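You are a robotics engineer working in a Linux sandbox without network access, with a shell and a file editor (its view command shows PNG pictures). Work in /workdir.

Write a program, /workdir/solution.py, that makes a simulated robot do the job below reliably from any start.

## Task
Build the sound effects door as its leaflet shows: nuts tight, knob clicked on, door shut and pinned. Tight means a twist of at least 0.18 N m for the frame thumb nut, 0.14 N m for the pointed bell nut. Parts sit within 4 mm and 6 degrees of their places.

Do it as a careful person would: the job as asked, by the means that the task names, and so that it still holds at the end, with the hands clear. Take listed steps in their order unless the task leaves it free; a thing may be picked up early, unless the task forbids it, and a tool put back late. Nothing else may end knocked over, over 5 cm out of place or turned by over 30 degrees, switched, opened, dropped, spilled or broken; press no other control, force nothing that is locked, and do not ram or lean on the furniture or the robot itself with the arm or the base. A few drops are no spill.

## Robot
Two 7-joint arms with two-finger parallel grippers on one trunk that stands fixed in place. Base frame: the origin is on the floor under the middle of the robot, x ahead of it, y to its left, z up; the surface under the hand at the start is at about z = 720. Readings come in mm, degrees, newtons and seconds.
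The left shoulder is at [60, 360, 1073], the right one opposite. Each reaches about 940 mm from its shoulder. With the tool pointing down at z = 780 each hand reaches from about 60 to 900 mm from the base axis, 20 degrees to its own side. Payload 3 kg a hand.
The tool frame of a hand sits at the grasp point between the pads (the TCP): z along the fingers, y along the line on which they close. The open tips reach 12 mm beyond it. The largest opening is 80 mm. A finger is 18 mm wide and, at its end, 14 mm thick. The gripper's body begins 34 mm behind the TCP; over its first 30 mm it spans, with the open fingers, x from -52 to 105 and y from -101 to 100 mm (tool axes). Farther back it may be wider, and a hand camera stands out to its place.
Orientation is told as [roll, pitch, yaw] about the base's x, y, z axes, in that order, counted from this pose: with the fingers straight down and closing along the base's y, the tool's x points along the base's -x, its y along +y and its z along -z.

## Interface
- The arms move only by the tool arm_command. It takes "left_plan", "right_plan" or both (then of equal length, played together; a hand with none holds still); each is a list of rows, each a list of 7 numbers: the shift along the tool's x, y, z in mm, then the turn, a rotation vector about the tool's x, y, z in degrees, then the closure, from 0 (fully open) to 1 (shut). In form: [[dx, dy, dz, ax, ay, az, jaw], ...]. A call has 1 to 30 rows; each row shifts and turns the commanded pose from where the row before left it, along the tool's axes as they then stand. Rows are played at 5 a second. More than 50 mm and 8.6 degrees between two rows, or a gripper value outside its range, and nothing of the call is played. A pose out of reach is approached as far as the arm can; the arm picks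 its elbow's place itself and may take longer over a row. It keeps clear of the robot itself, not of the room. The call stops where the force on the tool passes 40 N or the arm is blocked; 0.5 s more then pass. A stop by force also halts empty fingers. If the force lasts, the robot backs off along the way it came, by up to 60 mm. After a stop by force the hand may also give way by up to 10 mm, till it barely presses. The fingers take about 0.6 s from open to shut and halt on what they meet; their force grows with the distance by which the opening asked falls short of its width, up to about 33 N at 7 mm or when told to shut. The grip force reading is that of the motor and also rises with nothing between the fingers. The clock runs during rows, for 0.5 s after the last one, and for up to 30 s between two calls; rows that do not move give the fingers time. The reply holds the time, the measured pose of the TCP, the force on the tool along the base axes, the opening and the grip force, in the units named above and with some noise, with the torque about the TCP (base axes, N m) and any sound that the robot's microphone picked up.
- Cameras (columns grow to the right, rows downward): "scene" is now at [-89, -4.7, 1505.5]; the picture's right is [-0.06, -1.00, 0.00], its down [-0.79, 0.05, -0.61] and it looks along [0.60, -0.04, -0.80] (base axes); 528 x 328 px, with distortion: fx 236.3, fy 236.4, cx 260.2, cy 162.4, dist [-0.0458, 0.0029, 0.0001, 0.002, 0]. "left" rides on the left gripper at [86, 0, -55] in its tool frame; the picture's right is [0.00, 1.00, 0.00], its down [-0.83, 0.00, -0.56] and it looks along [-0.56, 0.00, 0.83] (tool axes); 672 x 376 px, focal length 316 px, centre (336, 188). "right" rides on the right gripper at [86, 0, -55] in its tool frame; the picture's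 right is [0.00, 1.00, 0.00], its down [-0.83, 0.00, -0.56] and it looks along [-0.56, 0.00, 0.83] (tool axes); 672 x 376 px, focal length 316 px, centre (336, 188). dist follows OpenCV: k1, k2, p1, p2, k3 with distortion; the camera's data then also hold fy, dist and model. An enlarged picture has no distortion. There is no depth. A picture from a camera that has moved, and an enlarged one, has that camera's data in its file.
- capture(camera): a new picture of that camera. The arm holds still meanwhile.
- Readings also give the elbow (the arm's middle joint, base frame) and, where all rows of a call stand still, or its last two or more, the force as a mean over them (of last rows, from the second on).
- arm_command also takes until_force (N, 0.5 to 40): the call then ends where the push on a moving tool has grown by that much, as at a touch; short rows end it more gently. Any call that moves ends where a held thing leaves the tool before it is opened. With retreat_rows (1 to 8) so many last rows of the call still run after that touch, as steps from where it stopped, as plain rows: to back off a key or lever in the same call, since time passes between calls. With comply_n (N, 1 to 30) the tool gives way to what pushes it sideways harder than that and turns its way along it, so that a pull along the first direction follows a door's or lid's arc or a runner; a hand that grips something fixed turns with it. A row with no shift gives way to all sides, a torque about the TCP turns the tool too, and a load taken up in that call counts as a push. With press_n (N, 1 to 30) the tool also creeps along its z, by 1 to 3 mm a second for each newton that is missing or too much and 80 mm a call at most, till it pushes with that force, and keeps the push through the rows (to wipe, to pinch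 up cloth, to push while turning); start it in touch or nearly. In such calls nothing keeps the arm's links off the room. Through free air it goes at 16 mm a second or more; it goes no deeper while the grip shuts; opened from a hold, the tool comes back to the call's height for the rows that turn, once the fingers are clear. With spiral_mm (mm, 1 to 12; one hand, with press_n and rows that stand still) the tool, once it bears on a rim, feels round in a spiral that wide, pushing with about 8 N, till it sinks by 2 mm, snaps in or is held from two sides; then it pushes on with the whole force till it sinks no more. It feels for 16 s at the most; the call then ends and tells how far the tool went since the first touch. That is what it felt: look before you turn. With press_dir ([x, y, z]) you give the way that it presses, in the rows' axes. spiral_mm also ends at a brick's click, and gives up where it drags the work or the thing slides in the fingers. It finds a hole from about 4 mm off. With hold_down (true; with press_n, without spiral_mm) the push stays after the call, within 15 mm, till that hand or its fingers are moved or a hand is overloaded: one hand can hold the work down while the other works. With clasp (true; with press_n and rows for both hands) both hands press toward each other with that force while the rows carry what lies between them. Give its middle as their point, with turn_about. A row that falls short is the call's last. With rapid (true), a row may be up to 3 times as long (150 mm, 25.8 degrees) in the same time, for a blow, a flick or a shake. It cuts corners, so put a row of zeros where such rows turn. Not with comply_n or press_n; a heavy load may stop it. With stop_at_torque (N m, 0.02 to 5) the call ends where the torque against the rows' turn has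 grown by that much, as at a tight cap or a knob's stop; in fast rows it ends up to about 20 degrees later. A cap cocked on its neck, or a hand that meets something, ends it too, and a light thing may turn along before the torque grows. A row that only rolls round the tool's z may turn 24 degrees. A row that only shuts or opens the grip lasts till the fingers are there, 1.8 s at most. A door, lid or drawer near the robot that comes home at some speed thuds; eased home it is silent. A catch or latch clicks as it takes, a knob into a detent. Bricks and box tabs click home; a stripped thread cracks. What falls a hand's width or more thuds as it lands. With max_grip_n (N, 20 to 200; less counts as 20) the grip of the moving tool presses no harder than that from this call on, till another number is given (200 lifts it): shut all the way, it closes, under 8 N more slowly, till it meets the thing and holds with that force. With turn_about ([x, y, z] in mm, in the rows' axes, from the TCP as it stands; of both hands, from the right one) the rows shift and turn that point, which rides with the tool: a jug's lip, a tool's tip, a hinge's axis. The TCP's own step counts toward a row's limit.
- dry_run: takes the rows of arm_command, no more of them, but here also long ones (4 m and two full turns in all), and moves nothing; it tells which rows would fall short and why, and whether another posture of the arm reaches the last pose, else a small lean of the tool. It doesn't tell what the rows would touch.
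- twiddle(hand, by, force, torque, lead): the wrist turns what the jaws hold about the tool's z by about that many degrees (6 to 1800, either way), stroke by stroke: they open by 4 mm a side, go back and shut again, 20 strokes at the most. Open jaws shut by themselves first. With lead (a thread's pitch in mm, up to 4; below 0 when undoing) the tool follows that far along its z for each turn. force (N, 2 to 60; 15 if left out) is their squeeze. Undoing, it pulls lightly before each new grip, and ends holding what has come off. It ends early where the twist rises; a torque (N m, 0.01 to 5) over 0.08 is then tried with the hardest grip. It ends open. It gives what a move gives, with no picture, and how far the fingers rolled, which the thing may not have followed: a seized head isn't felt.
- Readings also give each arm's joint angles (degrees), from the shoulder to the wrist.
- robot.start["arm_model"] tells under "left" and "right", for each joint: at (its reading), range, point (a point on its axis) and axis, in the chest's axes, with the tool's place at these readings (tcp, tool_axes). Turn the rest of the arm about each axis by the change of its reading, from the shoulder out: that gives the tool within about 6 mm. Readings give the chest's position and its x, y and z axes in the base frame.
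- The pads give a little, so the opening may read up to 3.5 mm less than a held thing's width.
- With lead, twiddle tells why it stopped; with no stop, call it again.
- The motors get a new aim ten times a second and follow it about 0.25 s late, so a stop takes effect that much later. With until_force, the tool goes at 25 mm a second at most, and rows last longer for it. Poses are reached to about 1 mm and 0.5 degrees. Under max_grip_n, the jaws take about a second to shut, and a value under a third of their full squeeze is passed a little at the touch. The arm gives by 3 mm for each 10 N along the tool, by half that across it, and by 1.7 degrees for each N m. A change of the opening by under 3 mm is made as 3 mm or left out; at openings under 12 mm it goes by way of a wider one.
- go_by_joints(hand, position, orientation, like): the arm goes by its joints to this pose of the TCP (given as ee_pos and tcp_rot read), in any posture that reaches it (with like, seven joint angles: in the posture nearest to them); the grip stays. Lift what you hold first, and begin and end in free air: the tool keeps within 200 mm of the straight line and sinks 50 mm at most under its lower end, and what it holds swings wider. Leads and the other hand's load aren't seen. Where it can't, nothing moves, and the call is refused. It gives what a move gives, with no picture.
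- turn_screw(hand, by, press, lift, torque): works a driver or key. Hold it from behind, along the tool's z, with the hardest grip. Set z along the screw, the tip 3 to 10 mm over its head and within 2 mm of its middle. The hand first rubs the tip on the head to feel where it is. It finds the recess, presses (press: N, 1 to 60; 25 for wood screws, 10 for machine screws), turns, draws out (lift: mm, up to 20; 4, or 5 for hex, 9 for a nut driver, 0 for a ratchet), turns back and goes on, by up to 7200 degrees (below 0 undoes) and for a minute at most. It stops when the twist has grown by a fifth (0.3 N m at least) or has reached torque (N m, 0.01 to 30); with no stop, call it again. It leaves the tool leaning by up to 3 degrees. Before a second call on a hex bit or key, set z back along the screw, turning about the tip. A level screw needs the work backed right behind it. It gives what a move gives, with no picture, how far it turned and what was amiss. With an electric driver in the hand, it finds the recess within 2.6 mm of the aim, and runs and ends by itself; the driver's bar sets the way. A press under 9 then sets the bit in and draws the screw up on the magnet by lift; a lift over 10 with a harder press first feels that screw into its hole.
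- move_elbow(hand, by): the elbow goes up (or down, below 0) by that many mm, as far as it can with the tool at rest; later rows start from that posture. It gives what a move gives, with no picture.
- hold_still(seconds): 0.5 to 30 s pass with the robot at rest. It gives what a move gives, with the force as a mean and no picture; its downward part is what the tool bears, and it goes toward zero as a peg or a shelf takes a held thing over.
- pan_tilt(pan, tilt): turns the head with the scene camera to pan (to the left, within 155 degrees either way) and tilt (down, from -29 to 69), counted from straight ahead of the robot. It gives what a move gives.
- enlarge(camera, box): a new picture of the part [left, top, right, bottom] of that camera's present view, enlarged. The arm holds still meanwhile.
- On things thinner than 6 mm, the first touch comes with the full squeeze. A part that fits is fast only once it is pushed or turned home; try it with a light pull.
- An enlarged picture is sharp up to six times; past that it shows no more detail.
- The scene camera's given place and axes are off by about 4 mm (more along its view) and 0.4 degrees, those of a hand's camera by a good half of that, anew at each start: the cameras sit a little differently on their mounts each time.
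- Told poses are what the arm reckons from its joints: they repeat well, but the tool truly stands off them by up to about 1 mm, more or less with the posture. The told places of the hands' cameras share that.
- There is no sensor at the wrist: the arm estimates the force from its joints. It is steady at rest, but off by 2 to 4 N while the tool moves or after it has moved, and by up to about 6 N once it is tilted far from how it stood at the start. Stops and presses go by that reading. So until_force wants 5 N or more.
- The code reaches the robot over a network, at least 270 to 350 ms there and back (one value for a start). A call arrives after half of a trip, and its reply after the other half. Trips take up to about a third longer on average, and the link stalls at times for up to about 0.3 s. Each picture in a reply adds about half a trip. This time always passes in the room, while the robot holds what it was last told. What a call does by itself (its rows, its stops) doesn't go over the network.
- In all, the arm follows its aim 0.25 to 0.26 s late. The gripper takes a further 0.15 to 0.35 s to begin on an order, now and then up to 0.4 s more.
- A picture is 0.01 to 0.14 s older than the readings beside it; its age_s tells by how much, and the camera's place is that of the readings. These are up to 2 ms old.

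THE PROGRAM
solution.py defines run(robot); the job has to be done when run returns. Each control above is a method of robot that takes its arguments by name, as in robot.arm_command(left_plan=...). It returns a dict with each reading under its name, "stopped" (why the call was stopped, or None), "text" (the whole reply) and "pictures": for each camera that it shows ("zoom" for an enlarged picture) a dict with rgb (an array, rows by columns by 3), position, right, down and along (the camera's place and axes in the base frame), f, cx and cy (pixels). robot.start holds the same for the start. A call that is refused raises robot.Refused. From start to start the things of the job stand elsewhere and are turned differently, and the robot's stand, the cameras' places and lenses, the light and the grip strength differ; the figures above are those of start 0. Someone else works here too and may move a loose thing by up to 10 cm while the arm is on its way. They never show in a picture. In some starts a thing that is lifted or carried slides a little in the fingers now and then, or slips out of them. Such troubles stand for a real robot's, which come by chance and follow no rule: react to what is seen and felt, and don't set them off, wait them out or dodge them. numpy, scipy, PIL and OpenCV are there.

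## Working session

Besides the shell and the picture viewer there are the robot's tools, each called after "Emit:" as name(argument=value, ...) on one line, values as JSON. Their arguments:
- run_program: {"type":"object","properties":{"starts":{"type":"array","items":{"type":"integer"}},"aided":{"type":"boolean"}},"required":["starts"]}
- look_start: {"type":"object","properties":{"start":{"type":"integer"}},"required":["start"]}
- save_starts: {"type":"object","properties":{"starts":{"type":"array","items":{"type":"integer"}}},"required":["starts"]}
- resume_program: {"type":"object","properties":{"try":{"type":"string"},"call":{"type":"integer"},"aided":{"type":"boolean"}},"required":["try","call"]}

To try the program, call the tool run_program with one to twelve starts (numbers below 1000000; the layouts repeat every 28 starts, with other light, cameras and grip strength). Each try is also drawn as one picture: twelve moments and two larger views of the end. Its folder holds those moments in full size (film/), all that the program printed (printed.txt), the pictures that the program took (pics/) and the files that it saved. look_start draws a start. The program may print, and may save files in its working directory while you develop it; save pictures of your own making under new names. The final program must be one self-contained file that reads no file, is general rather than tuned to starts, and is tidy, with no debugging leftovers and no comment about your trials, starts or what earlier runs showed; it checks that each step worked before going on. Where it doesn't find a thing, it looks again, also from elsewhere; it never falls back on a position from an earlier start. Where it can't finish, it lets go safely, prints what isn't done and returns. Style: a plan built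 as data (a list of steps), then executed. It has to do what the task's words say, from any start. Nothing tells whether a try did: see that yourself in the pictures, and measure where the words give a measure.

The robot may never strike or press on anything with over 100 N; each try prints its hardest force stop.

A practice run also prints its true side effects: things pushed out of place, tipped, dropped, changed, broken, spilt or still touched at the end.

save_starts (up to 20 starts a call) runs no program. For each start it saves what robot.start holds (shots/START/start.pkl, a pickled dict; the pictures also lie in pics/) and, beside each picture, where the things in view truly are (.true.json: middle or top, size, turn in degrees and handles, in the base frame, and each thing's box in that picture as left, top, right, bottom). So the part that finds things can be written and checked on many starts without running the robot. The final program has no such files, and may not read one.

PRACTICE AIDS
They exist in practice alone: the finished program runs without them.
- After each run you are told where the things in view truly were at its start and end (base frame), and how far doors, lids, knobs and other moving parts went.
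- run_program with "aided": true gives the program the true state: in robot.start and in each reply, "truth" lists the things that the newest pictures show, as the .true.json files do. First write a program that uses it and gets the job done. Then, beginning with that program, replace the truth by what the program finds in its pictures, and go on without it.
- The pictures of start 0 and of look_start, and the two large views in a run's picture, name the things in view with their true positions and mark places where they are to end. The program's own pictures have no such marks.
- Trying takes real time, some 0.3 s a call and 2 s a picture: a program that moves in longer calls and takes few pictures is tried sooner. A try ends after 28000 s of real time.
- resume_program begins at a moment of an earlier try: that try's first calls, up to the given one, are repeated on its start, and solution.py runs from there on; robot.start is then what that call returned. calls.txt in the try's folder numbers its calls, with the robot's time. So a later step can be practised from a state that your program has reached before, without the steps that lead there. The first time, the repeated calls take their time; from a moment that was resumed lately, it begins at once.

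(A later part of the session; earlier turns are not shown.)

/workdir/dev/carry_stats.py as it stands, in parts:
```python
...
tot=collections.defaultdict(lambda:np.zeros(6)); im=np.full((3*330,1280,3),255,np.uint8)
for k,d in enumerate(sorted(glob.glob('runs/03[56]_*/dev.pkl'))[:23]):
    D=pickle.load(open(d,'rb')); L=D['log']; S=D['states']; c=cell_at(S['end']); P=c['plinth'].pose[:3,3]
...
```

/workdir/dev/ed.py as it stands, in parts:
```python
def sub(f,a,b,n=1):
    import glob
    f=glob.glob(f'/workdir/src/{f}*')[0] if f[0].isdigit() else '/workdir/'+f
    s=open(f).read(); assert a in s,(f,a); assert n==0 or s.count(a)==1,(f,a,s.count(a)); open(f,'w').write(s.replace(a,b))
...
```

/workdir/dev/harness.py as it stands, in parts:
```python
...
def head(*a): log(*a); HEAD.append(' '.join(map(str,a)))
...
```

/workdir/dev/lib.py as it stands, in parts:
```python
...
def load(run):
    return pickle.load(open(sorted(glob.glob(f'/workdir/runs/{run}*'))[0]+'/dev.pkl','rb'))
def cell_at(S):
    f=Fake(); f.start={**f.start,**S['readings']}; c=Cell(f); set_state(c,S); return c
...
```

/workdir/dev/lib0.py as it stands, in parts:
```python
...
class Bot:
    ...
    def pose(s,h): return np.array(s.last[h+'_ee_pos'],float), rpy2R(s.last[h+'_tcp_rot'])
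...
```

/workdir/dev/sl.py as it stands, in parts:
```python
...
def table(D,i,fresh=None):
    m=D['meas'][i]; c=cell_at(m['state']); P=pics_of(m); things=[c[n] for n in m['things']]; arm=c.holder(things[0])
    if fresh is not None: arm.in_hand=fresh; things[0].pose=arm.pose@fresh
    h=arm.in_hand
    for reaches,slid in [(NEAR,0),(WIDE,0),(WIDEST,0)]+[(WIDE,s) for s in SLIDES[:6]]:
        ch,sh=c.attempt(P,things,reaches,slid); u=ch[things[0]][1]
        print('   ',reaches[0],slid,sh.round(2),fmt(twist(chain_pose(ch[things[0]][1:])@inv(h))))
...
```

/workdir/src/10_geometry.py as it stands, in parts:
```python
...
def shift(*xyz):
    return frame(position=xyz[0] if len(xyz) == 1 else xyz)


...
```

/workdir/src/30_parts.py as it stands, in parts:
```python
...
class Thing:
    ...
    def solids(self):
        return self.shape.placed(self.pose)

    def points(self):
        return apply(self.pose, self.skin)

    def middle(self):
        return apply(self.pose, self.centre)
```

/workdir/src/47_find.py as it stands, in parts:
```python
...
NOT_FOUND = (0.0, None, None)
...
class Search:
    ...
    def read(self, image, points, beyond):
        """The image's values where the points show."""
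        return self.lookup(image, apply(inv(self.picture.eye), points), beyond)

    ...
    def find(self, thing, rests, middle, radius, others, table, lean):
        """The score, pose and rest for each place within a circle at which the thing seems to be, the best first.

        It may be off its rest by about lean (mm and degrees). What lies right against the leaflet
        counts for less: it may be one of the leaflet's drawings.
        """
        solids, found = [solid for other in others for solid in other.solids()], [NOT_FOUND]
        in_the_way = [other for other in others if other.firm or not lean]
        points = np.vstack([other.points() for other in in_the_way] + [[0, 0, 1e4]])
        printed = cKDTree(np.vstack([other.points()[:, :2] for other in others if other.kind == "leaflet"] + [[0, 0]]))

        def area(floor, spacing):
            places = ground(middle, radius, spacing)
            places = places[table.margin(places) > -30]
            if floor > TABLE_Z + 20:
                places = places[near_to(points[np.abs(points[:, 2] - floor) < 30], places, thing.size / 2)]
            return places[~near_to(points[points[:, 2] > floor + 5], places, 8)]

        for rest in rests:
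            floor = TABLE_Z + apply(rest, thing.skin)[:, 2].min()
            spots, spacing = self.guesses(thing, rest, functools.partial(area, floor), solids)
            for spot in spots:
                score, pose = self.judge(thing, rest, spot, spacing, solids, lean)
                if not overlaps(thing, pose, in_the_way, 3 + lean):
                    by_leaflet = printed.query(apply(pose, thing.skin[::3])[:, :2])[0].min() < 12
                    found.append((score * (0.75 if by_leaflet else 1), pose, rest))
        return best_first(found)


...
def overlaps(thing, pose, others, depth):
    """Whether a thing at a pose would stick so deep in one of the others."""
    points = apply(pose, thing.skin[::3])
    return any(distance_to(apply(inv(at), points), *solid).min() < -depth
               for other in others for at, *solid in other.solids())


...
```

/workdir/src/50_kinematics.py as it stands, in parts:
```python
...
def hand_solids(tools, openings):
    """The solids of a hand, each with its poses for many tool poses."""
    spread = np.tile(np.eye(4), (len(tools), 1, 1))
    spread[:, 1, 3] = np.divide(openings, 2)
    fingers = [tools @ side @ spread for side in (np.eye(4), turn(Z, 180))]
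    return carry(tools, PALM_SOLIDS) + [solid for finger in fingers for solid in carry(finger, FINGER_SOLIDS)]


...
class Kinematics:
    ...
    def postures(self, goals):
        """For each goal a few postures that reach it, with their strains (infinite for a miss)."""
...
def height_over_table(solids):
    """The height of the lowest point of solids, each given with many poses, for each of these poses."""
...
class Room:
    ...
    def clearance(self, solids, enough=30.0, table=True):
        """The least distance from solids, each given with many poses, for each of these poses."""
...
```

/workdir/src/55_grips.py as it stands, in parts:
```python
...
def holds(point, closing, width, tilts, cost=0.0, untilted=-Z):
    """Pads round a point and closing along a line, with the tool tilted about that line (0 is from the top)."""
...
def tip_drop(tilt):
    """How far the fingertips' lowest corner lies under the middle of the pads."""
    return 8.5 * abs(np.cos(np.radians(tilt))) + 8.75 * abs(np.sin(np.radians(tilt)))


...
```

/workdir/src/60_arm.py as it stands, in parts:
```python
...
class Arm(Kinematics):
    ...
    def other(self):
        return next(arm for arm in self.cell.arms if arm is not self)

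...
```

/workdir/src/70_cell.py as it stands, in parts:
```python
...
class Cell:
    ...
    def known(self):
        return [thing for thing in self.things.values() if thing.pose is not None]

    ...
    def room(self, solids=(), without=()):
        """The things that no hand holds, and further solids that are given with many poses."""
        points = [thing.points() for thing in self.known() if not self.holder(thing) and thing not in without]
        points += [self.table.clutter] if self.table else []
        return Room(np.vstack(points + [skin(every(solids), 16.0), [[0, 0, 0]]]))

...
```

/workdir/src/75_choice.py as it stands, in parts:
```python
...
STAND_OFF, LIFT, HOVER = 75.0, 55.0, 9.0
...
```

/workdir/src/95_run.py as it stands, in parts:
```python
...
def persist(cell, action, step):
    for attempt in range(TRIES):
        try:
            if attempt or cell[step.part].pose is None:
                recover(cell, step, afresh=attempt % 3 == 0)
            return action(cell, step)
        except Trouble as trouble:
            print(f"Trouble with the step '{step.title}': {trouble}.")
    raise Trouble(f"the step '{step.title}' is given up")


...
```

```bash
cd /workdir; cat src/60_arm.py; cat src/50_kinematics.py | head -130
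```

```text
# ---------------------------------------------------------------- moving an arm

OPEN_AIR = 300.0    # how high over the table a hand is clear of everything


class Trouble(Exception):
    """A step did not go as it should."""


def told_angles(tool):
    """A tool's roll, pitch and yaw as the robot counts them."""
    yaw = azimuth(-tool[:, 0])
    rest = turn(Z, -yaw) @ tool @ TOOL_DOWN
    return [float(angle) for angle in (azimuth((rest[1, 1], -rest[1, 2])), azimuth((rest[0, 0], -rest[2, 0])), yaw)]


class Arm(Kinematics):
    """One arm with its gripper and its camera."""

    def __init__(self, cell, side):
        super().__init__(side, cell.robot.start)
        self.cell, self.side = cell, side
        self.jaw, self.lens, self.vias = 0.0, LENS, []
        self.load, self.grip, self.in_hand = None, None, None
        parking = shift(330, 520 if side == "left" else -520, 1100) @ TOOL_DOWN
        postures, strains = self.postures(parking[None])
        self.parked = postures[0, np.argmin(strains[0])]

    def reading(self, name):
        return np.array(self.cell.readings[f"{self.side}_{name}"], float)

    @property
    def pose(self):
        angles = Rotation.from_euler("xyz", self.reading("tcp_rot"), degrees=True)
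        return frame(angles.as_matrix(), self.reading("ee_pos")) @ TOOL_DOWN

    @property
    def joints(self):
        return self.from_reading(self.reading("joint angles"))

    @property
    def opening(self):
        return float(self.reading("grip_width"))

    @property
    def other(self):
        return next(arm for arm in self.cell.arms if arm is not self)

    def solids(self, joints, loaded=True):
        """The solids of the arm, its hand and its load, each with its poses for many postures."""
        tools = self.tool(np.atleast_2d(joints))
        load = carry(tools @ self.in_hand, self.load.shape.solids) if self.load and loaded else []
        return hand_solids(tools, self.opening) + load + self.link_solids(joints)

    def berth(self, joints=None):
        """The arm's solids as the other arm must reckon with them: the robot keeps its links well apart."""
        joints = self.joints if joints is None else joints
        links = [(poses, half + BERTH, is_round) for poses, half, is_round in self.link_solids(joints)]
        return self.solids(joints) + links

    def play(self, poses, **options):
        """Leads the tool through the poses, one a row, and returns the last reply."""
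        steps = [twist(inv(a) @ b) for a, b in zip([self.pose] + list(poses), poses)]
        rows = [[*map(float, step), self.jaw] for step in steps]
        for first in range(0, len(rows), 30):
            reply = self.cell.call("arm_command", **{f"{self.side}_plan": rows[first:first + 30]}, **options)
            if reply["stopped"]:
                break
        return reply

    def line(self, goal, stride=20.0, rest=0, **options):
        """Moves the tool straight to the goal, by about stride mm a row."""
        start = self.pose
        step = twist(inv(start) @ goal)
        rows = int(np.ceil(max(np.linalg.norm(step[:3]) / stride, np.linalg.norm(step[3:]) / 5, 1)))
        poses = [start @ from_twist(step * (i + 1) / rows) for i in range(rows)]
        return self.play(poses + [goal] * rest, **options)

    def expect_free(self, reply):
        if reply["stopped"]:
            raise Trouble(f"the {self.side} arm was stopped: {reply['stopped']}")

    def glide(self, goal, stride=15.0):
        """Moves straight through free air, and stops at an unexpected touch."""
        self.expect_free(self.line(goal, stride, until_force=12))

    def set_opening(self, opening, **options):
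        jaw = float(np.clip(1 - opening / 80, 0, 1))
        if jaw != self.jaw or abs(opening - self.opening) > 3:
            self.jaw = jaw
            self.play([self.pose] * 2, **options)

    def way_out(self, joints, room, margin):
        """The nearest posture with enough room that a straight move reaches without coming closer to anything."""
        tool, here = self.tool(joints), room.clearance(self.solids(joints), margin)[0]
        slopes = [unit(heading(side) + rise * Z) for rise in (2, 0.5) for side in range(0, 360, 45)]
        directions = np.array([Z, -tool[:3, 2], *slopes])
        postures = np.tile(joints, (len(directions), 1))
        best, most = joints, here
        for length in range(12, 260, 12):
            if most >= margin or not len(directions):
                break
            goals = np.array([shift(length * direction) @ tool for direction in directions])
            postures, reached = self.solve(goals, postures, 6)
            clear = np.where(reached, room.clearance(self.solids(postures), margin), -np.inf)
            if clear.max() > most:
                best, most = postures[clear.argmax()], clear.max()
            directions, postures = directions[clear > here - 1.5], postures[clear > here - 1.5]
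        return best, most

    def passes(self, a, b, room, margin):
        way = np.linspace(a, b, int(np.abs(b - a).max() / 2) + 2)
        return all(room.clearance(self.solids(way[part]), margin).min() >= margin
                   for part in (slice(len(way) // 10, None, 5), slice(None)))

    def detour(self, start, end, room, margin):
        """The shortest clear chain of postures from start to end; a load should stay over the table."""
        between = start + np.clip(CHANCE.uniform(-0.6, 1.6, (90, 1)), 0, 1) * (end - start)
        tools = self.tool(between)
        tools[:, :3, 3] += CHANCE.uniform((-260, -140, -60), (40, 140, 280), (90, 3))
        vias, reached = self.solve(tools, between, 20, 0.2)
        vias = np.vstack([vias[reached & (self.strain(vias) < MOST_STRAIN)], self.parked, *self.vias[-12:]])
        nodes = np.vstack([start, end, vias[room.clearance(self.solids(vias), 50) >= margin + 3]])
        points, clear = self.tool(nodes)[:, :3, 3], set()
        places, tolls = np.c_[nodes, points / 4], 8 + 50 * (bool(self.load) and self.cell.table.margin(points) < 50)
        lengths = np.linalg.norm(places[:, None] - places, axis=2) + np.reshape(tolls, (-1, 1)) + tolls
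        for _ in range(250):
            nexts = dijkstra(lengths, indices=1, return_predecessors=True)[1]
            path = [0]
            while path[-1] not in (1, -9999):
                path.append(nexts[path[-1]])
            if path[-1] != 1:
                break
            for leg in sorted(set(zip(path, path[1:])) - clear):
                if not self.passes(*nodes[list(leg)], room, margin):
                    lengths[leg] = lengths[leg[::-1]] = np.inf
                    break
                clear.add(leg)
            else:
                self.vias += list(nodes[path[1:-1]])
                return list(nodes[path])
        return None

    def route(self, source, goal, room, tightness=(0.85, 0.7, 0.55, 0.45)):
        """Postures that lead from one to another without touching anything, or None."""
        (start, first), (end, last) = (self.way_out(joints, room, 36) for joints in (source, goal))
        for margin in np.multiply(tightness, min(first, last)):
            way = [start, end] if self.passes(start, end, room, margin) else self.detour(start, end, room, margin)
            if way:
                return np.array([source, *way, goal])
        return None

    def travel(self, goal):
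        """Takes the arm to a posture through free air."""
        room = self.cell.room(self.other.berth())
        if max(gap(self.pose, self.tool(goal))) > 2:
            legs = [self.route(self.joints, goal, room)]
            if legs[0] is None:
                legs = [self.route(self.joints, self.parked, room), self.route(self.parked, goal, room)]
            if any(leg is None for leg in legs):
                raise Trouble(f"the {self.side} arm finds no clear way")
            self.follow(np.vstack(legs))
        if np.abs(goal - self.joints).max() > 25:
            self.swing_elbow(goal, room)

    def follow(self, way):
        """Leads the tool as it goes with a chain of postures, easing in and out."""
        fine = np.vstack([np.linspace(a, b, 60) for a, b in zip(way, way[1:])])
        tools = self.tool(fine)
        steps = np.array([gap(a, b) for a, b in zip(tools, tools[1:])])
        cost = np.max([steps[:, 0] / 28, steps[:, 1] / 5.5, np.abs(np.diff(fine, axis=0)).max(axis=1) / 7], axis=0)
        along = np.r_[0, np.cumsum(cost)]
        share = np.linspace(0, 1, int(along[-1] * 1.05) + 3)[1:]
        marks = along[-1] * (share - 0.4 * np.sin(2 * np.pi * share) / (2 * np.pi))
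        postures = np.array([np.interp(marks, along, joint) for joint in fine.T]).T
        self.expect_free(self.play(list(self.tool(postures))))

    def swing_elbow(self, goal, room):
        """Changes from the posture that the robot has chosen to the planned one, as far as that is safe.

        The tool sways meanwhile, so below the open air this is done by small steps.
        """
        pose, chain = self.tool(goal), [self.joints]
        if height_over_table(self.solids(goal))[0] > OPEN_AIR:
            chain.append(goal)
        else:
            for left in range(int(np.abs(goal - chain[0]).max() / 22) + 1, 0, -1):
                chain += list(self.solve(pose[None], [chain[-1] + (goal - chain[-1]) / left], 20)[0])
            if not all(np.abs(b - a).max() < 45 and self.passes(a, b, room, 5) for a, b in zip(chain, chain[1:])):
                return
        for posture in chain[1:]:
            try:
                reply = self.cell.call("go_by_joints", hand=self.side, position=pose[:3, 3].tolist(),
                                       orientation=told_angles(pose), like=self.to_reading(posture).tolist())
            except Trouble:
                return
            self.expect_free(reply)

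    def waiting(self):
        """The posture in which the arm keeps out of the way; a load stays over the table."""
        if not self.load:
            return self.parked
        tools = np.array([shift(x, np.sign(self.shoulder[1]) * y, 1120) @ TOOL_DOWN
                          for y in (480, 380, 280) for x in (400, 500, 600)])
        postures, strains = self.postures(tools[[np.argmax(self.cell.table.margin(tools[:, :3, 3]) > 70)]])
        return postures[0, np.argmin(strains[0])]

    def park(self):
        posture = self.waiting()
        if gap(self.pose, self.tool(posture))[0] > 20:
            self.travel(posture)

    def capture(self):
        data = self.cell.call("capture", camera=self.side)["pictures"][self.side]
        self.cell.readings[f"{self.side}_tcp_rot"] = told_angles(told_pose(data) @ inv(LENS))
        eye = (self.pose @ self.lens)[:3, 3]
        blockers = [(at, *solid) for at, *solid in self.cell.robot_solids()
                    if distance_to(apply(inv(at), eye), *solid) > 20]
        return Picture(data, self.side, self.pose, self.lens, blockers)

    def rate(self, room, paths, openings):
        """Postures for short paths of tool poses, and their costs (infinite if one won't do)."""
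        count, length = paths.shape[:2]
        postures, costs = np.zeros((count, length, 7)), np.full(count, np.inf)
        openings = np.broadcast_to(openings, count)
        hands = hand_solids(paths.reshape(-1, 4, 4), np.repeat(openings, length))
        left = np.flatnonzero(height_over_table(hands).reshape(count, length).min(axis=1) > 1.2)
        if len(left):
            joints, strains = self.postures(paths[left, 0])
            postures[left, 0], costs[left] = joints[range(len(left)), strains.argmin(axis=1)], strains.min(axis=1)
        for k in range(1, length):
            left = np.flatnonzero(costs < MOST_STRAIN)
            if len(left):
                postures[left, k], reached = self.solve(paths[left, k], postures[left, k - 1], 18, 0.2)
                costs[left] = np.where(reached, np.maximum(costs[left], self.strain(postures[left, k])), np.inf)
        costs[costs >= MOST_STRAIN] = np.inf
        for k in range(length):
            left = np.flatnonzero(np.isfinite(costs))
            if len(left):
                links = room.clearance(self.link_solids(postures[left, k]), 60)
                cramped = ((60 - links) / 40) ** 2 / 2 + np.maximum(20 - links, 0) / 8
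                costs[left] += np.where(links > 10, cramped, np.inf)
        left = np.flatnonzero(np.isfinite(costs))
        if len(left):
            hand = swept_clearance(room, paths[left], openings[left])
            costs[left] += np.where(hand > 1.5, (np.maximum(12 - hand, 0) / 11) ** 3 + (25 - hand) / 200, np.inf)
        return postures, costs


def swept_clearance(room, paths, openings):
    """How close (25 at the most) a hand comes to anything on each of many paths that run straight from pose to pose."""
    corners, least = paths.swapaxes(0, 1), np.full(len(paths), 25.0)
    stages = [(tools, 25) for tools in corners]
    for a, b in zip(corners, corners[1:]):
        length = np.linalg.norm((b - a)[:, :3, 3], axis=1).max()
        stages += [(tools, 9) for tools in np.linspace(a, b, int(length / 12) + 2)[1:-1]]
    for tools, enough in stages:
        left = np.flatnonzero(least > 0)
        if len(left):
            clear = room.clearance(hand_solids(tools[left], openings[left]), enough, False)
            least[left] = np.where(clear < enough, np.minimum(least[left], clear), least[left])
    return least


# ---------------------------------------------------------------- the arms' build

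LINKS = [turn(X, tilt) @ shift(out, 0, up) for out, up, tilt in (
    (0, 0, 0), (0, 0, -90), (0, 316, 90), (82.5, 0, 90), (-82.5, 384, -90), (0, 0, 90), (88, 0, 90))]
FLANGE_TO_TOOL = shift(0, 0, 207) @ turn(Z, 180)
EASY_POSTURE = np.array([0.0, 0, 0, -110, 0, 130, 0])
LENS = shift(85.63, 0, -54.55) @ turn(Y, -34.1) @ turn(Z, 90)
HAND_VIEW = np.array([1.0, 0.56])
PAD_MIDDLE = 3.5
MOST_STRAIN = 4.0
BERTH = 15.0


def slab(low, high, at=np.eye(4)):
    return Shape().box(low, high, at=at, edges=False).solids[0]


def rod(a, b, radius):
    a, b = np.array(a, float), np.array(b, float)
    return shift((a + b) / 2) @ align(Z, b - a), np.array([radius, radius, np.linalg.norm(b - a) / 2]), True


def arm_solids(mirror):
    """The solids of the right arm, or of its mirror image, each with the link that carries it."""
    return [
        (2, rod((0, 0, -316), (0, 0, 0), 65)),
        (3, rod((0, 0, -80), (0, 0, 80), 70)),
        (4, rod((0, 0, -384), (0, 0, -200), 60)),
        (4, slab((-52, -69, -230), (52, 69, 0), shift(0, 59 * mirror, 0))),
        (4, rod((0, -10 * mirror, 0), (0, 128 * mirror, 0), 53)),
        (5, rod((0, 0, -48 * mirror), (0, 0, 20 * mirror), 50)),
        (5, slab((0, -48, -42), (88, 50, 42))),
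        (6, rod((0, 0, -85), (0, 0, 30), 46)),
    ]


PALM_SOLIDS = [
    slab((-21, -103, -100), (21, 103, -34)),
    slab((-32, -32, -102), (32, 32, -85)),
    slab((-53, -18, -82), (-28, 18, -44)),
    slab((-14, -16, -15), (14, 16, 15), shift(94, 0, -66) @ turn(Y, -34)),
    rod((30, 0, -92), (90, 0, -66), 8),
    slab((-32, -92, -152), (32, 92, -100)),
    rod((0, 0, -200), (0, 0, -108), 46),
]
FINGER_SOLIDS = [
    slab((-8.8, 0, -5.5), (8.8, 14.5, 12)),
    slab((-9.6, 8, -16), (9.6, 21, -5.5)),
    slab((-10.5, 13, -34), (10.5, 26, -16)),
]
FINGER_EDGES = [
    ((-8.75, 1.5, -5.65), (-8.75, 7, -5.65)), ((8.75, 1.5, -5.55), (8.75, 8, -5.55)),
    ((8.75, 9.8, -5), (8.75, 9.8, 9)), ((8.75, 14.7, -5), (8.75, 14.6, 9)), ((6.5, 2, 11.6), (6.5, 13, 11.6)),
    ((8.75, 16.05, -6), (10.5, 24.35, -21)), ((-8.75, 7.95, -6), (-10.5, 17.1, -21)),
]


def open_fingers():
    """The edges of the wide open fingers that the hand's own camera sees."""
    shape, facing = Shape(), unit(X - Z)
    for ends, side in itertools.product(FINGER_EDGES, (1, -1)):
        shape.line(*(np.add(ends, 40 * Y) * (1, side, 1)), facing, facing)
    return shape


def hand_solids(tools, openings):
    """The solids of a hand, each with its poses for many tool poses."""
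    spread = np.tile(np.eye(4), (len(tools), 1, 1))
    spread[:, 1, 3] = np.divide(openings, 2)
    fingers = [tools @ side @ spread for side in (np.eye(4), turn(Z, 180))]
    return carry(tools, PALM_SOLIDS) + [solid for finger in fingers for solid in carry(finger, FINGER_SOLIDS)]


@functools.cache
def shut_fingers():
    """Points on the shut fingers, in the tool's frame."""
    return skin(single(hand_solids(np.eye(4)[None], 0))[len(PALM_SOLIDS):], 3.0)


def carry(poses, solids):
    return [(poses @ at, half, is_round) for at, half, is_round in solids]


def single(solids):
    """Solids that were given with many poses, in the first of these."""
    return [(poses[0], half, is_round) for poses, half, is_round in solids]


def every(solids):
    return [(pose, half, is_round) for poses, half, is_round in solids for pose in poses]


class Kinematics:
    """One arm's joints. Angles are counted alike for both arms, whose readings mirror each other."""

    def __init__(self, side, start):
        model = start["arm_model"][side]
        mirror = 1 if side == "right" else -1
        self.signs, self.zeros = np.array([mirror, 1, mirror, -1, mirror, -1, mirror]), 180.0 * np.eye(7)[5]
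        self.links = arm_solids(mirror)
        self.shoulder = np.add(start["chest position"], model["point"][0])
        self.low, self.high = np.sort(self.from_reading(np.array(model["range"]).T), axis=0)

    def from_reading(self, angles):
        return self.signs * np.asarray(angles) + self.zeros

    def to_reading(self, joints):
        return (joints - self.zeros) * self.signs

    def frames(self, joints):
        """The poses of the seven links and of the tool, for many postures at once."""
        angles = np.radians(joints)
        spins = np.zeros(angles.shape + (4, 4)) + np.eye(4)
        spins[..., 0, 0] = spins[..., 1, 1] = np.cos(angles)
        spins[..., 1, 0], spins[..., 0, 1] = np.sin(angles), -np.sin(angles)
        poses = [shift(self.shoulder)]
        for i, link in enumerate(LINKS):
            poses.append(poses[-1] @ link @ spins[..., i, :, :])
        return np.stack(poses[1:] + [poses[-1] @ FLANGE_TO_TOOL], axis=-3)

    def tool(self, joints):
        return self.frames(joints)[..., 7, :, :]

    def link_solids(self, joints):
        frames = self.frames(np.atleast_2d(joints))
        return [(frames[:, link] @ at, half, is_round) for link, (at, half, is_round) in self.links]

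    def solve(self, goals, joints, rounds=12, ease=0.0):
```

```bash
cd /workdir; time OMP_NUM_THREADS=1 python3 dev/far5.py; ls runs | tail -30; cat dev/env.py; cat dev/ed.py
```

```text
066_start176 82 [ 893.63 -480.06  726.68] head dir -5.26261048502781 clutter 2654 picks []
  tilt 115 z 34 w 14 lean 25 to -5 strain [0.2 0.5 0.3] links [60. 60. 60.] hand [13.  1. 16.]
  tilt 115 z 34 w 14 lean 25 to -5 strain [0.1 0.4 0.1] links [60. 60. 60.] hand [13. -1. 16.]
  tilt 130 z 33 w 14 lean 40 to -5 strain [0.3 0.4 0.3] links [60. 27. 60.] hand [ 7. -8.  7.]
035_start148 176 [ 893.78 -479.45  726.63] head dir -4.104980738014875 clutter 2566 picks [(115, 13.7, np.float64(1.1))]
  tilt 115 z 34 w 14 lean 25 to -4 strain [0.3 0.5 0.3] links [60. 60. 60.] hand [16.  3. 20.]
  tilt 115 z 34 w 14 lean 25 to -4 strain [0.1 0.4 0.1] links [60. 60. 60.] hand [16. -1. 20.]
  tilt 130 z 33 w 14 lean 40 to -4 strain [0.3 0.4 0.3] links [60. 29. 60.] hand [ 9. -6. 11.]
048_start175
049_start175
050_start174
051_start174
052_start174
053_start175
054_start175
055_start175
056_start175
057_start175
058_start169
059_start169
060_start169
061_start169
062_start169
063_start175
064_start175
065_start175
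066_start176
066_start177
066_start178
066_start179
066_start180
066_start181
066_start182
066_start183
066_start184
066_start185
066_start186
066_start187
import sys,glob,pickle,time; sys.path.append('/workdir')
for _f in sorted(glob.glob('/workdir/src/*.py')): exec(compile(open(_f).read(),_f,'exec'))
np.set_printoptions(precision=2,suppress=True,linewidth=170)
from pk import sheet
_s=open('/workdir/dev/dims.py').read(); exec(_s[_s.index('def overlay'):])
def start(n): return pickle.load(open(f'/workdir/shots/{n}/start.pkl','rb'))
exec(open('/workdir/dev/harness.py').read())
def repic(d):
    p=Picture.__new__(Picture); p.__dict__.update(d); p._smooth={}; return p
def shot_things(s):
    import truthtab; return truthtab.things(s)
def sub(f,a,b,n=1):
    import glob
    f=glob.glob(f'/workdir/src/{f}*')[0] if f[0].isdigit() else '/workdir/'+f
    s=open(f).read(); assert a in s,(f,a); assert n==0 or s.count(a)==1,(f,a,s.count(a)); open(f,'w').write(s.replace(a,b))
def between(f,a,b,new):
    import glob
    f=glob.glob(f'/workdir/src/{f}*')[0] if f[0].isdigit() else '/workdir/'+f
    s=open(f).read(); i=s.index(a); j=s.index(b,i) if b else len(s); open(f,'w').write(s[:i]+new+s[j:])
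real	0m1.672s
user	0m1.552s
sys	0m0.108s
```

```bash
cd /workdir; cat > dev/far6.py <<'E'
exec(open('/workdir/dev/lib.py').read())
S=pickle.load(open('dev/S176.pkl','rb'))
c=cell_at(S); pin=c['pin']; arm=c.arms[1]; room=c.room(arm.other.solids(arm.other.parked,loaded=False),without=[pin])
print(pin.pose)
for tilt in (90,96,100,104,108,115):
  for z in (35,33,14):
   for g in holds((tip_drop(90 - tilt) - 4.8, 0, z), Y, 13.7 if z>20 else 5.9, [tilt]):
    for sym in pin.symmetries:
        t=pin.pose@sym@g.tool; path=np.array([t@shift(0,0,-STAND_OFF),t,shift(0,0,LIFT)@t])
        if height_over_table(hand_solids(path,g.opening)).min()<1.2: continue
        J,St=arm.postures(path); b=St.min(axis=1)
        hs=hand_solids(path[1:2],g.opening)
        per=[room.clearance([s],25,False)[0] for s in hs]
        print(tilt,z,'strain',b.round(1),'hand',np.round(per))
t=pin.pose
for th in c.known():
    if th is not pin:
        d=cKDTree(th.points()).query(pin.points())[0].min()
        if d<150: print(th.name,round(d),th.points()[:,2].max())
print('clutter',cKDTree(c.table.clutter).query(pin.points())[0].min())
cl=c.table.clutter; n=cl[np.linalg.norm(cl[:,:2]-pin.middle()[:2],axis=1)<130]; print(len(n)); print(n[::4])
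E
OMP_NUM_THREADS=1 python3 dev/far6.py
```

```text
[[  -0.     -0.09    1.    866.74]
 [   0.     -1.     -0.09 -477.58]
 [   1.     -0.      0.    726.68]
 [   0.      0.      0.      1.  ]]
90 35 strain [inf inf inf] hand [25. 25. 25. 25. 25. 25. 25. 25. 25. 25. 25. 25. 25.]
90 35 strain [inf inf inf] hand [25. 25. 25. 25. 25. 25. 25. 25. 25. 25. 25. 25. 25.]
90 33 strain [inf inf inf] hand [25. 25. 25. 25. 25. 25. 25. 25. 25. 25. 25. 25. 25.]
90 33 strain [inf inf inf] hand [25. 25. 25. 25. 25. 25. 25. 25. 25. 25. 25. 25. 25.]
90 14 strain [inf inf inf] hand [13. 25. 25. 25. 25. 24. 25. 25. 25. 25. 25. 25. 25.]
90 14 strain [inf inf inf] hand [13. 25. 25. 25. 25. 24. 25. 25. 25. 25. 25. 25. 25.]
96 35 strain [inf inf inf] hand [25. 25. 25. 25. 25. 25. 25. 25. 25. 25. 25. 25. 25.]
96 35 strain [inf inf inf] hand [25. 25. 25. 25. 25. 25. 25. 25. 25. 25. 25. 25. 25.]
96 33 strain [inf inf inf] hand [23. 25. 25. 25. 25. 24. 25. 25. 25. 25. 25. 25. 25.]
96 33 strain [inf inf inf] hand [23. 25. 25. 25. 25. 24. 25. 25. 25. 25. 25. 25. 25.]
96 14 strain [ 1. inf inf] hand [ 5. 25. 25. 25. 25. 23. 25. 25. 25. 25. 25. 25. 25.]
96 14 strain [0.8 inf inf] hand [ 5. 25. 25. 25. 25. 23. 25. 25. 25. 25. 25. 25. 25.]
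100 35 strain [1.9 inf inf] hand [19. 25. 25. 25. 25. 22. 25. 25. 25. 25. 25. 25. 25.]
100 35 strain [1.8 inf inf] hand [19. 25. 25. 25. 25. 22. 25. 25. 25. 25. 25. 25. 25.]
100 33 strain [1.2 inf inf] hand [17. 25. 25. 25. 25. 22. 25. 25. 25. 25. 25. 25. 25.]
100 33 strain [ 1. inf inf] hand [17. 25. 25. 25. 25. 22. 25. 25. 25. 25. 25. 25. 25.]
100 14 strain [0.3 inf 0.6] hand [ 1. 25. 25. 25. 25. 23. 25. 25. 25. 25. 25. 25. 25.]
100 14 strain [0.1 inf 0.5] hand [ 1. 25. 25. 25. 25. 23. 25. 25. 25. 25. 25. 25. 25.]
104 35 strain [0.3 inf inf] hand [13. 25. 25. 25. 25. 20. 25. 25. 25. 25. 25. 25. 25.]
104 35 strain [0.1 inf inf] hand [13. 25. 25. 18. 25. 20. 25. 25. 25. 25. 25. 25. 25.]
104 33 strain [0.3 inf 3.5] hand [11. 25. 25. 25. 25. 20. 25. 25. 25. 25. 25. 25. 25.]
104 33 strain [0.1 inf 3.4] hand [11. 25. 25. 18. 25. 20. 25. 25. 25. 25. 25. 25. 25.]
104 14 strain [0.2 0.6 0.3] hand [-3. 25. 25. 25. 25. 23. 25. 25. 25. 25. 25. 25. 25.]
104 14 strain [0.1 0.5 0.1] hand [-3. 25. 25. 18. 25. 23. 25. 25. 25. 25. 25. 25. 25.]
108 35 strain [0.3 inf 0.5] hand [ 8. 25. 25. 25. 25. 19. 25. 25. 25. 25. 25. 25. 25.]
108 35 strain [0.1 inf 0.4] hand [ 8. 25. 25. 11. 25. 19. 25. 25. 25. 25. 25. 25. 25.]
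108 33 strain [0.2 3.9 0.4] hand [ 6. 25. 25. 25. 25. 20. 25. 25. 25. 25. 25. 25. 25.]
108 33 strain [0.1 3.7 0.3] hand [ 6. 25. 25. 11. 25. 20. 25. 25. 25. 25. 25. 25. 25.]
108 14 strain [0.2 0.3 0.3] hand [-4. 25. 25. 25. 25. 23. 25. 25. 25. 25. 25. 25. 25.]
108 14 strain [0.1 0.2 0.1] hand [-4. 25. 25. 11. 25. 23. 25. 25. 25. 25. 25. 25. 25.]
115 35 strain [0.2 0.5 0.3] hand [ 1. 25. 25. 25. 25. 18. 25. 25. 25. 25. 25. 25. 25.]
115 35 strain [0.1 0.4 0.1] hand [ 1. 25. 25. -1. 15. 18. 25. 25. 25. 25. 25. 25. 25.]
115 33 strain [0.2 0.4 0.3] hand [ 1. 25. 25. 25. 25. 18. 25. 25. 25. 25. 25. 25. 25.]
115 33 strain [0.1 0.3 0.1] hand [ 1. 25. 25. -1. 15. 18. 25. 25. 25. 25. 25. 25. 25.]
115 14 strain [0.2 0.3 0.3] hand [-8. 25. 21. 25. 25. 21. 25. 25. 25. 25. 25. 25. 25.]
115 14 strain [0.1 0.1 0.1] hand [-8. 25. 25. -1. 15. 21. 25. 25. 25. 25. 25. 25. 25.]
hinge post 134 761.410517765509
dome 61 738.243008892982
leaflet 63 983.0240597439246
clutter 51.70721836842719
136
[[ 960.   -588.    733.73]
 [ 960.   -556.    733.73]
 [ 964.   -584.    739.46]
 [ 964.   -552.    733.73]
 [ 964.   -520.    733.73]
 [ 964.   -456.    739.46]
 [ 968.   -556.    736.22]
 [ 968.   -524.    739.46]
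 [ 968.   -492.    733.73]
 [ 968.   -460.    745.19]
 [ 972.   -536.    733.73]
 [ 972.   -504.    739.46]
 [ 972.   -472.    747.68]
 [ 976.   -516.    733.73]
 [ 976.   -484.    741.95]
 [ 976.   -452.    733.73]
 [ 980.   -484.    736.22]
 [ 984.   -484.    733.73]
 [ 988.   -480.    733.73]
 [ 992.   -476.    739.46]
 [ 996.   -468.    750.92]
 [1000.   -544.    733.73]
 [1000.   -472.    745.19]
 [1004.   -536.    739.46]
 [1004.   -504.    733.73]
 [1004.   -472.    747.68]
 [1008.   -528.    739.46]
 [1008.   -496.    739.46]
 [1008.   -464.    750.16]
 [1012.   -512.    736.22]
 [1012.   -480.    747.68]
 [1016.   -508.    733.73]
 [1016.   -476.    744.43]
 [1020.   -480.    736.22]]
```

```bash
cd /workdir; grep -n -i "trouble\|sweep\|bring\|better" runs/066_start176/log.txt | cut -c1-220 | head -70; grep -n '"pin"' -A8 src/20_shapes.py src/30_parts.py | head -80
```

```text
69:[227] Trouble with the step 'click the knob on': the knob is not where it was.
90:[329] Trouble with the step 'pin the door': no hand reaches the pin.
97:[358] Trouble with the step 'pin the door': no hand reaches the pin.
104:[392] Trouble with the step 'pin the door': no way was found to fit the pin.
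111:[419] Trouble with the step 'pin the door': no hand reaches the pin.
118:[446] Trouble with the step 'pin the door': no hand reaches the pin.
125:[473] Trouble with the step 'pin the door': no hand reaches the pin.
132:[500] Trouble with the step 'pin the door': no hand reaches the pin.
139:[527] Trouble with the step 'pin the door': no hand reaches the pin.
src/30_parts.py:92:    "pin": Shape().lathe([(1.4, 0), (2.95, 4), (2.95, PIN_SHANK)]).lathe([(6.87, PIN_SHANK), (6.87, 40.7),
src/30_parts.py-93-                                                                          (5.6, PIN_LENGTH)]),
src/30_parts.py-94-    "door rest": rest_shape(),
src/30_parts.py-95-    "pin block": Shape().box((-18, -18, 0), (18, 18, 30), 1.0).outline((-3.3, -3.3, 30), (3.3, 3.3, 30)),
src/30_parts.py-96-    "leaflet": leaflet_shape(),
src/30_parts.py-97-}
src/30_parts.py:98:ROUND = ("thumb nut", "bell nut", "dome", "knob", "pin")
src/30_parts.py-99-
src/30_parts.py-100-
src/30_parts.py-101-def resting(kind, up):
src/30_parts.py-102-    """A part's pose over the spot of the table on which it rests with this direction up."""
src/30_parts.py-103-    turned, edges = align(up, Z), SHAPES[kind].edges
src/30_parts.py-104-    points = apply(turned, np.vstack([edges[:, :3] + edges[:, 12:13] * edges[:, i:i + 3] for i in (6, 9)]))
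src/30_parts.py-105-    low, high = points.min(axis=0), points.max(axis=0)
src/30_parts.py-106-    return shift(-(low[0] + high[0]) / 2, -(low[1] + high[1]) / 2, -low[2]) @ turned
--
src/30_parts.py:122:    "pin": (X, -Z),
src/30_parts.py-123-}
src/30_parts.py-124-RESTS = {kind: [resting(kind, up) for up in ups] for kind, ups in STABLE_UPS.items()}
src/30_parts.py-125-LAID_OUT = ({kind: RESTS.get(kind, [np.eye(4)])[0] for kind in SHAPES}
src/30_parts.py-126-            | {"plinth": shift(0, 0, PLINTH_HEIGHT), "door": shift(0, 0, 8)})
src/30_parts.py-127-
src/30_parts.py-128-
src/30_parts.py-129-class Thing:
src/30_parts.py-130-    """A part of the kit, or something that stands beside it."""
```

```bash
cd /workdir; cat dev/harness.py | head -150
```

```text
# ======== development harness
import resource, pickle, time, zlib, base64, os, traceback, builtins
np.set_printoptions(precision=2,suppress=True,linewidth=170)
RESUME=None
LOG=[]; HEAD=[]
def log(*a):
    LOG.append(' '.join(map(str,a)))
    if LIVE: open('log.txt','a').write(LOG[-1]+'\n')
LIVE=[]
def head(*a): log(*a); HEAD.append(' '.join(map(str,a)))
class Logged:
    def __init__(s,robot,n=0):
        s._r=robot; s.start=robot.start; s.Refused=robot.Refused; s.log=[]; s.n=n; s.truth={}; s.clock=0; s.note(robot.start)
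    def note(s,r):
        s.clock=r.get('clock',s.clock)
        if r.get('truth'): s.last_truth=r['truth']
        for t in r.get('truth') or []:
            k=t['name']
            if k=='frame thumb nut':
                s.nuts=[q for q in getattr(s,'nuts',[]) if np.linalg.norm(np.subtract(q['centre'],t['centre']))>20]+[t]
            s.truth[k]=t
    def __getattr__(s,n):
        if n in('nuts','last_truth'): raise AttributeError(n)
        def f(**kw):
            s.n+=1
            try: r=getattr(s._r,n)(**kw)
            except s._r.Refused as e:
                head(f'  [{s.n}] REFUSED {n}: {e}'); raise
            s.log.append((s.n,n,kw,{k:v for k,v in r.items() if k not in('pictures',)})); s.note(r)
            extra=[l for l in r.get('text','').split('\n') if not l.startswith(('left_','right_','clock','chest','head pan','stops so far','left joints allow','right joints allow'))]
            if n not in('capture','enlarge') and (extra or r.get('stopped') or 'until_force' in kw):
                h='left' if 'left_plan' in kw or kw.get('hand')=='left' else 'right'
                if extra or r.get('stopped') or np.linalg.norm(r[h+'_ft_force'])>5: log(f'  [{s.n}] {n} {h} F={r[h+"_ft_force"]} z={r[h+"_ee_pos"][2]} w={r[h+"_grip_width"]} stopped={(r.get("stopped") or "").replace("the force on the tool changed by as much as until_force asks","TOUCH")[:110]}',*[e for e in extra if str(r.get('stopped')) not in e])
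            return r
        return f
TRUE={'door plinth':'plinth','hinge post':'hinge post','latch post':'latch post','small door':'door','lintel':'lintel','bell dome':'dome','locking pin':'pin','china door knob':'knob','frame thumb nut':'nut','pointed bell nut':'bell nut','slotted door rest':'door rest','door leaflet':'leaflet','pin block':'pin block'}
def true_poses(things):
    out={}
    for t in things:
        n=TRUE.get(t['name'])
        if n is None: continue
        x,y,z=t['centre']; T=shift(x,y,720)@turn(Z,t['yaw'])
        if n=='nut': n='second nut' if 'first nut' in out else 'first nut'
        if n=='door': T=T@shift(-2.2,11,0)
        if n=='pin': T=T@turn(Z,90)
        out[n]=T@LAID_OUT['thumb nut' if n.endswith('t nut') or n.endswith('d nut') else n]
    return out
def hull_bare(cell):
    from scipy.spatial import Delaunay
    D=Delaunay(np.vstack([t.points()[::10,:2] for t in cell.known()]))
    cell.table=Table.__new__(Table); cell.table.clutter=np.zeros((0,3)); cell.table.margin=lambda p:np.where(D.find_simplex(p[...,:2])>=0,100,0)
def wtxt(w): return '>'.join(f'{s.arm.side[0]}{s.grip.tilt:.0f}'+(f'@{s.grip.tool[2,3]:.0f}' if s.grip.tool[2,3]>40 or s.grip.tool[2,3]<0 else '') for s in (w.stands if w.meetings else w.stands[:1]))+f' {w.cost:.1f}'
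THING_KEYS=('shape','skin','symmetries','fitted_by','body')
def get_state(c):
    return dict(things={n:({k:v for k,v in t.__dict__.items() if k not in THING_KEYS},t.fitted_by and PLAN.index(t.fitted_by)) for n,t in c.things.items()},
                arms=[(a.jaw,a.lens,a.load and a.load.name,a.in_hand,a.grip and a.grip.tool) for a in c.arms],
                readings={k:v for k,v in c.readings.items() if k not in('pictures','truth','text')},n=c.robot.n,
                table=c.table and (c.table.clutter,c.table.margins),
                extra={k:v for k,v in c.__dict__.items() if k not in('robot','readings','arms','things','table','done')},ndone=len(c.done))
def set_state(c,S):
    for n,(d,k) in S['things'].items(): c[n].__dict__.update(d); c[n].fitted_by=None if k is None else PLAN[k]
    for a,(j,l,n,h,g) in zip(c.arms,S['arms']):
        a.jaw,a.lens,a.load,a.in_hand=j,l,n and c[n],h
        if n: a.grip=min(grips_for(c[n].kind),key=lambda q:np.abs(q.tool-g).sum())
    if S['table']:
        t=c.table=Table.__new__(Table); t.clutter,t.margins=S['table']
        x,y=np.indices(t.CELLS)*t.CELL+t.CORNER[:,None,None]; t.grid=np.dstack([x,y,0*x+TABLE_Z])
    c.__dict__.update(S.get('extra',{})); c.done=PLAN[:S.get('ndone',0)]
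def pack(p):
    d={k:v for k,v in p.__dict__.items() if k not in('_smooth','rgb') and not k.startswith('_')}; d['jpg']=cv2.imencode('.jpg',np.uint8(p.rgb),[1,97,cv2.IMWRITE_JPEG_SAMPLING_FACTOR,cv2.IMWRITE_JPEG_SAMPLING_FACTOR_444])[1]; return d
def unpack(d):
    p=Picture.__new__(Picture); p.__dict__.update(d); p.rgb=cv2.imdecode(d['jpg'],1); p._smooth={}; return p
def fmt(d): return '['+' '.join('%.1f'%x for x in d)+']'
EXAMS=[]; MEAS=[]; STATES={}; FINDS=[]; CELL=[]
def wrap(owner,name):
    def deco(f):
        old=owner[name] if isinstance(owner,dict) else getattr(owner,name)
        new=lambda *a,**k:f(old,*a,**k)
        owner.__setitem__(name,new) if isinstance(owner,dict) else setattr(owner,name,new)
    return deco
def truth_of(c,name):
    k={v:k for k,v in TRUE.items()}.get(name)
    ts=[c.robot.truth[k]] if k in c.robot.truth else getattr(c.robot,'nuts',[])[-2:] if not k else []
    return ' '.join(f"{t['centre']} yaw {t['yaw']} tilt {t.get('tilt')}" for t in ts)
def instrument():
    g=globals(); last={}; packed={}
    @wrap(Cell,'attempt')
    def _(old,c,*a,**k):
        r=old(c,*a,**k); last['all'].append(r[1]); return r
    @wrap(Cell,'measure')
    def _(old,c,pictures,things,*a,**k):
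        S=get_state(c); before=[t.pose for t in things]; hb=[c.holder(t) and c.holder(t).in_hand for t in things]; last['all']=[]
        r=old(c,pictures,things,*a,**k); sh=max(last['all'],key=sum)
        MEAS.append(dict(state=S,after=get_state(c),pictures=[pack(p) for p in pictures],things=[t.name for t in things],shares=sh))
        msg=[]
        for t,b,h,s in zip(things,before,hb,sh):
            d=twist(c.holder(t).in_hand@inv(h)) if h is not None else twist(inv(b)@t.pose)
            if t is things[0] or s<.7 or np.abs(d).max()>1.5 and t.name in('plinth','door'):
                msg.append(f'{t.name}{"*" if h is not None else ""} {s:.2f}'+(' '+fmt(d) if np.abs(d).max()>.95 else ''))
        log(f'  [{c.robot.n}] m{len(MEAS)-1} {pictures[0].camera[0]}{len(pictures)}',' | '.join(msg),'UNSEEN' if r else '')
        return r
    @wrap(g,'sightings')
    def _(old,c,search,t,rests,middle,radius,lean=0):
        S=get_state(c); r=old(c,search,t,rests,middle,radius,lean); p=search.picture
        if not hasattr(p,'_packed'): p._packed=pack(p)
        FINDS.append(dict(state=S,pic=p._packed,lens=p.lens,thing=t.name,rests=rests,middle=middle,radius=radius,lean=lean,found=r[:4],truth=getattr(c.robot,'last_truth',None)))
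        o=[s for s,P,_ in r if P is not None and r[0][1] is not None and (gap(P,r[0][1])[0]>10 or t.kind in('plinth','door','pin') and angle_between(P[:3,0]+P[:3,2],r[0][1][:3,0]+r[0][1][:3,2])>20)]
        if radius!=130 or r[0][1] is not None and np.linalg.norm(apply(r[0][1],t.centre)-t.middle())>8: log(f'  [{c.robot.n}] f{len(FINDS)-1} {p.camera} {t.name} {r[0][0]:.2f}/{max(o,default=0):.2f}',r[0][1] is not None and fmt(apply(r[0][1],t.skin).mean(axis=0)),truth_of(c,t.name))
        return r
    @wrap(g,'fetch')
    def _(old,c,part,way): log(f'  fetch {part.name} {wtxt(way)}'); return old(c,part,way)
    @wrap(Arm,'travel')
    def _(old,a,goal,*x,**k):
        old(a,goal,*x,**k); cl=a.cell.room().clearance(a.link_solids(a.joints),60)[0]
        if cl<25: log('  links clear',cl.round(),'dev',(a.joints-goal).round())
    @wrap(Fitting,'enter')
    def _(old,f,*a):
        r=old(f,*a); log('  height %.1f'%f.height()); return r
    @wrap(g,'persist')
    def _(old,c,action,st):
        label=action.__name__.split('_')[0]+' '+st.part
        if RESUME and label in RESUME_DONE and action is not bring_within_reach: return
        if RESUME and action is bring_within_reach and 'fit '+st.part in RESUME_DONE: return
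        mark(c,label); first=[RESUME and RESUME_STATE.pop('recover',0)]
        def act(c,st):
            if first.pop() if first else 0: raise Trouble('resumed')
            return action(c,st)
        old(c,act,st); DONE.append(label)
        if action is fit_part: log('  seat error',fmt(twist(inv(st.seat(c))@c[st.part].pose)),truth_of(c,st.part))
    @wrap(g,'recover')
    def _(old,c,*a,**k):
        mark(c,f'recover {c.robot.n}'); return old(c,*a,**k)
    @wrap(g,'find_kit')
    def _(old,c):
        CELL.append(c)
        if RESUME: set_state(c,RESUME_STATE); c.done=[]; g['choose_ajar']=lambda c:0; return
        old(c); log('lenses',*[fmt(twist(inv(LENS)@a.lens)) for a in c.arms],fmt(twist(c.scene_lens)),'clutter',len(c.table.clutter))
    @wrap(g,'weigh')
    def _(old,c,t,pose,rest,pictures,searches):
        r=old(c,t,pose,rest,pictures,searches); last.setdefault('cases',[]).append(r); last['pics']=pictures; return r
    @wrap(g,'examine')
    def _(old,c,t,pose):
        last['cases']=[]; last['pics']=[]; S=get_state(c); t0=time.process_time(); r=old(c,t,pose); cs=best_first(last['cases'])
        EXAMS.append(dict(state=S,after=get_state(c),thing=t.name,pose=pose,pictures=[pack(p) for p in last['pics']],cases=cs,truth=getattr(c.robot,'last_truth',None)))
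        desc=lambda q:f"{q[0]:.2f} {'free' if q[2] is None else 'rest'} {fmt(apply(q[1],t.centre))} up {q[1][2,:3].round(2)}"
        rival=[q for q in cs if abs(q[1][2,2]-cs[0][1][2,2])>.3 or t.kind not in ROUND+('lintel',) and gap(q[1],cs[0][1])[1]>15]
        log(f'  [{c.robot.n}] x{len(EXAMS)-1} EXAMINE {t.name}',*map(desc,cs[:1]),'| rival',*map(desc,rival[:1]),'| true',truth_of(c,t.name),'%.0fs'%(time.process_time()-t0)); return r
    g['print']=lambda *a:head(f'[{CELL[0].robot.n}]',*a)
```

```bash
cd /workdir; cat > /tmp/e.py <<'E'
exec(open('/workdir/dev/ed.py').read())
sub('47',"                if not overlaps(thing, pose, in_the_way, 3 + lean):","                if score > 0 and not overlaps(thing, pose, in_the_way, 3 + lean):")
sub('47','''        It may be off its rest by about lean (mm and degrees). What lies right against the leaflet
        counts for less: it may be one of the leaflet's drawings.''','''        The list ends with NOT_FOUND. The thing may be off its rest by about lean (mm and degrees). What lies
        right against the leaflet counts for less: it may be one of the leaflet's drawings.''')
sub('95','''        except Trouble as trouble:
            print(f"Trouble with the step''','''        except Exception as trouble:    # a fit that breaks down on a picture calls for a new look, too
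            print(f"Trouble with the step''')
sub('95','''        except Trouble as trouble:
            print(f"Trouble with finding''','''        except Exception as trouble:
            print(f"Trouble with finding''')
sub('95','''        except Trouble as trouble:
            print(f"Trouble with clearing''','''        except Exception as trouble:
            print(f"Trouble with clearing''')
sub('dev/harness.py',"""    g['print']=lambda *a:head(f'[{CELL[0].robot.n}]',*a)""","""    def _print(*a):
        import sys; e=sys.exc_info()[1]
        head(f'[{CELL[0].robot.n}]',*a)
        if e is not None and not isinstance(e,Trouble): head('BUG',traceback.format_exc()[-900:])
    g['print']=_print""")
E
python3 /tmp/e.py; sed -n 150,200p dev/harness.py; ls runs | awk -F_ '{print $1}' | uniq -c | tail -40; ls runs/*/dev.pkl | wc -l; ls runs/03[3-6]*/dev.pkl runs/066*/dev.pkl | sed 's/.*start//; s/\/dev.pkl//' | awk '{printf "%s(%d) ",$1,$1%28}'
```

```text
    def _print(*a):
        import sys; e=sys.exc_info()[1]
        head(f'[{CELL[0].robot.n}]',*a)
        if e is not None and not isinstance(e,Trouble): head('BUG',traceback.format_exc()[-900:])
    g['print']=_print
DONE=[]; HOOKS=[]
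def mark(c,label):
    STATES[label]={**get_state(c),'done':list(DONE)}
    if not label.startswith('bring'): log(f'== {label} call {c.robot.n} t={c.robot.clock:.0f} cpu={time.process_time():.0f} mem={resource.getrusage(0).ru_maxrss//1000}')
real_run=run
def run(robot):
    global RESUME_STATE,RESUME_DONE
    LIVE.append(1); instrument(); r=Logged(robot); [h(robot) for h in HOOKS]
    if RESUME:
        S=RESUME_STATE=pickle.loads(zlib.decompress(base64.b64decode(RESUME))); RESUME_DONE=S['done']; DONE.extend(S['done']); r.n=S['n']
        r.start={**S['readings'],**robot.start,'arm_model':S['readings']['arm_model'],'pictures':{'scene':S['scene']}}
    try: real_run(r)
    except Exception: head(traceback.format_exc(-3))
    finally:
        if CELL: mark(CELL[0],'end')
        sc=dict(r.start['pictures']['scene']); sc['rgb']=np.zeros_like(sc['rgb'])
        pickle.dump(dict(meas=MEAS,states=STATES,log=r.log,finds=FINDS,exams=EXAMS,scene=sc),open('dev.pkl','wb'))
        open('log.txt','w').write('\n'.join(LOG)+'\n'); builtins.print('\n'.join(h[:150] for h in HEAD[-6:]))
      4 027
      1 028
     12 029
     10 030
     10 031
     12 032
     10 033
     12 034
     12 035
     12 036
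      1 037
      1 038
      1 039
     12 040
      1 041
      1 042
      1 043
      1 044
      1 045
      1 046
      1 047
      1 048
      1 049
      1 050
      1 051
      1 052
      1 053
      1 054
      1 055
      1 056
      1 057
      1 058
      1 059
      1 060
      1 061
      1 062
      1 063
      1 064
      1 065
     12 066
120
84(0) 86(2) 87(3) 88(4) 89(5) 91(7) 93(9) 94(10) 95(11) 97(13) 117(5) 121(9) 123(11) 57(1) 68(12) 70(14) 73(17) 74(18) 78(22) 79(23) 140(0) 141(1) 142(2) 143(3) 144(4) 145(5) 146(6) 147(7) 148(8) 149(9) 150(10) 151(11) 152(12) 153(13) 154(14) 155(15) 157(17) 158(18) 159(19) 160(20) 161(21) 162(22) 163(23) 176(8) 177(9) 178(10) 179(11) 180(12) 181(13) 182(14) 183(15) 184(16) 185(17) 186(18) 187(19) 
```

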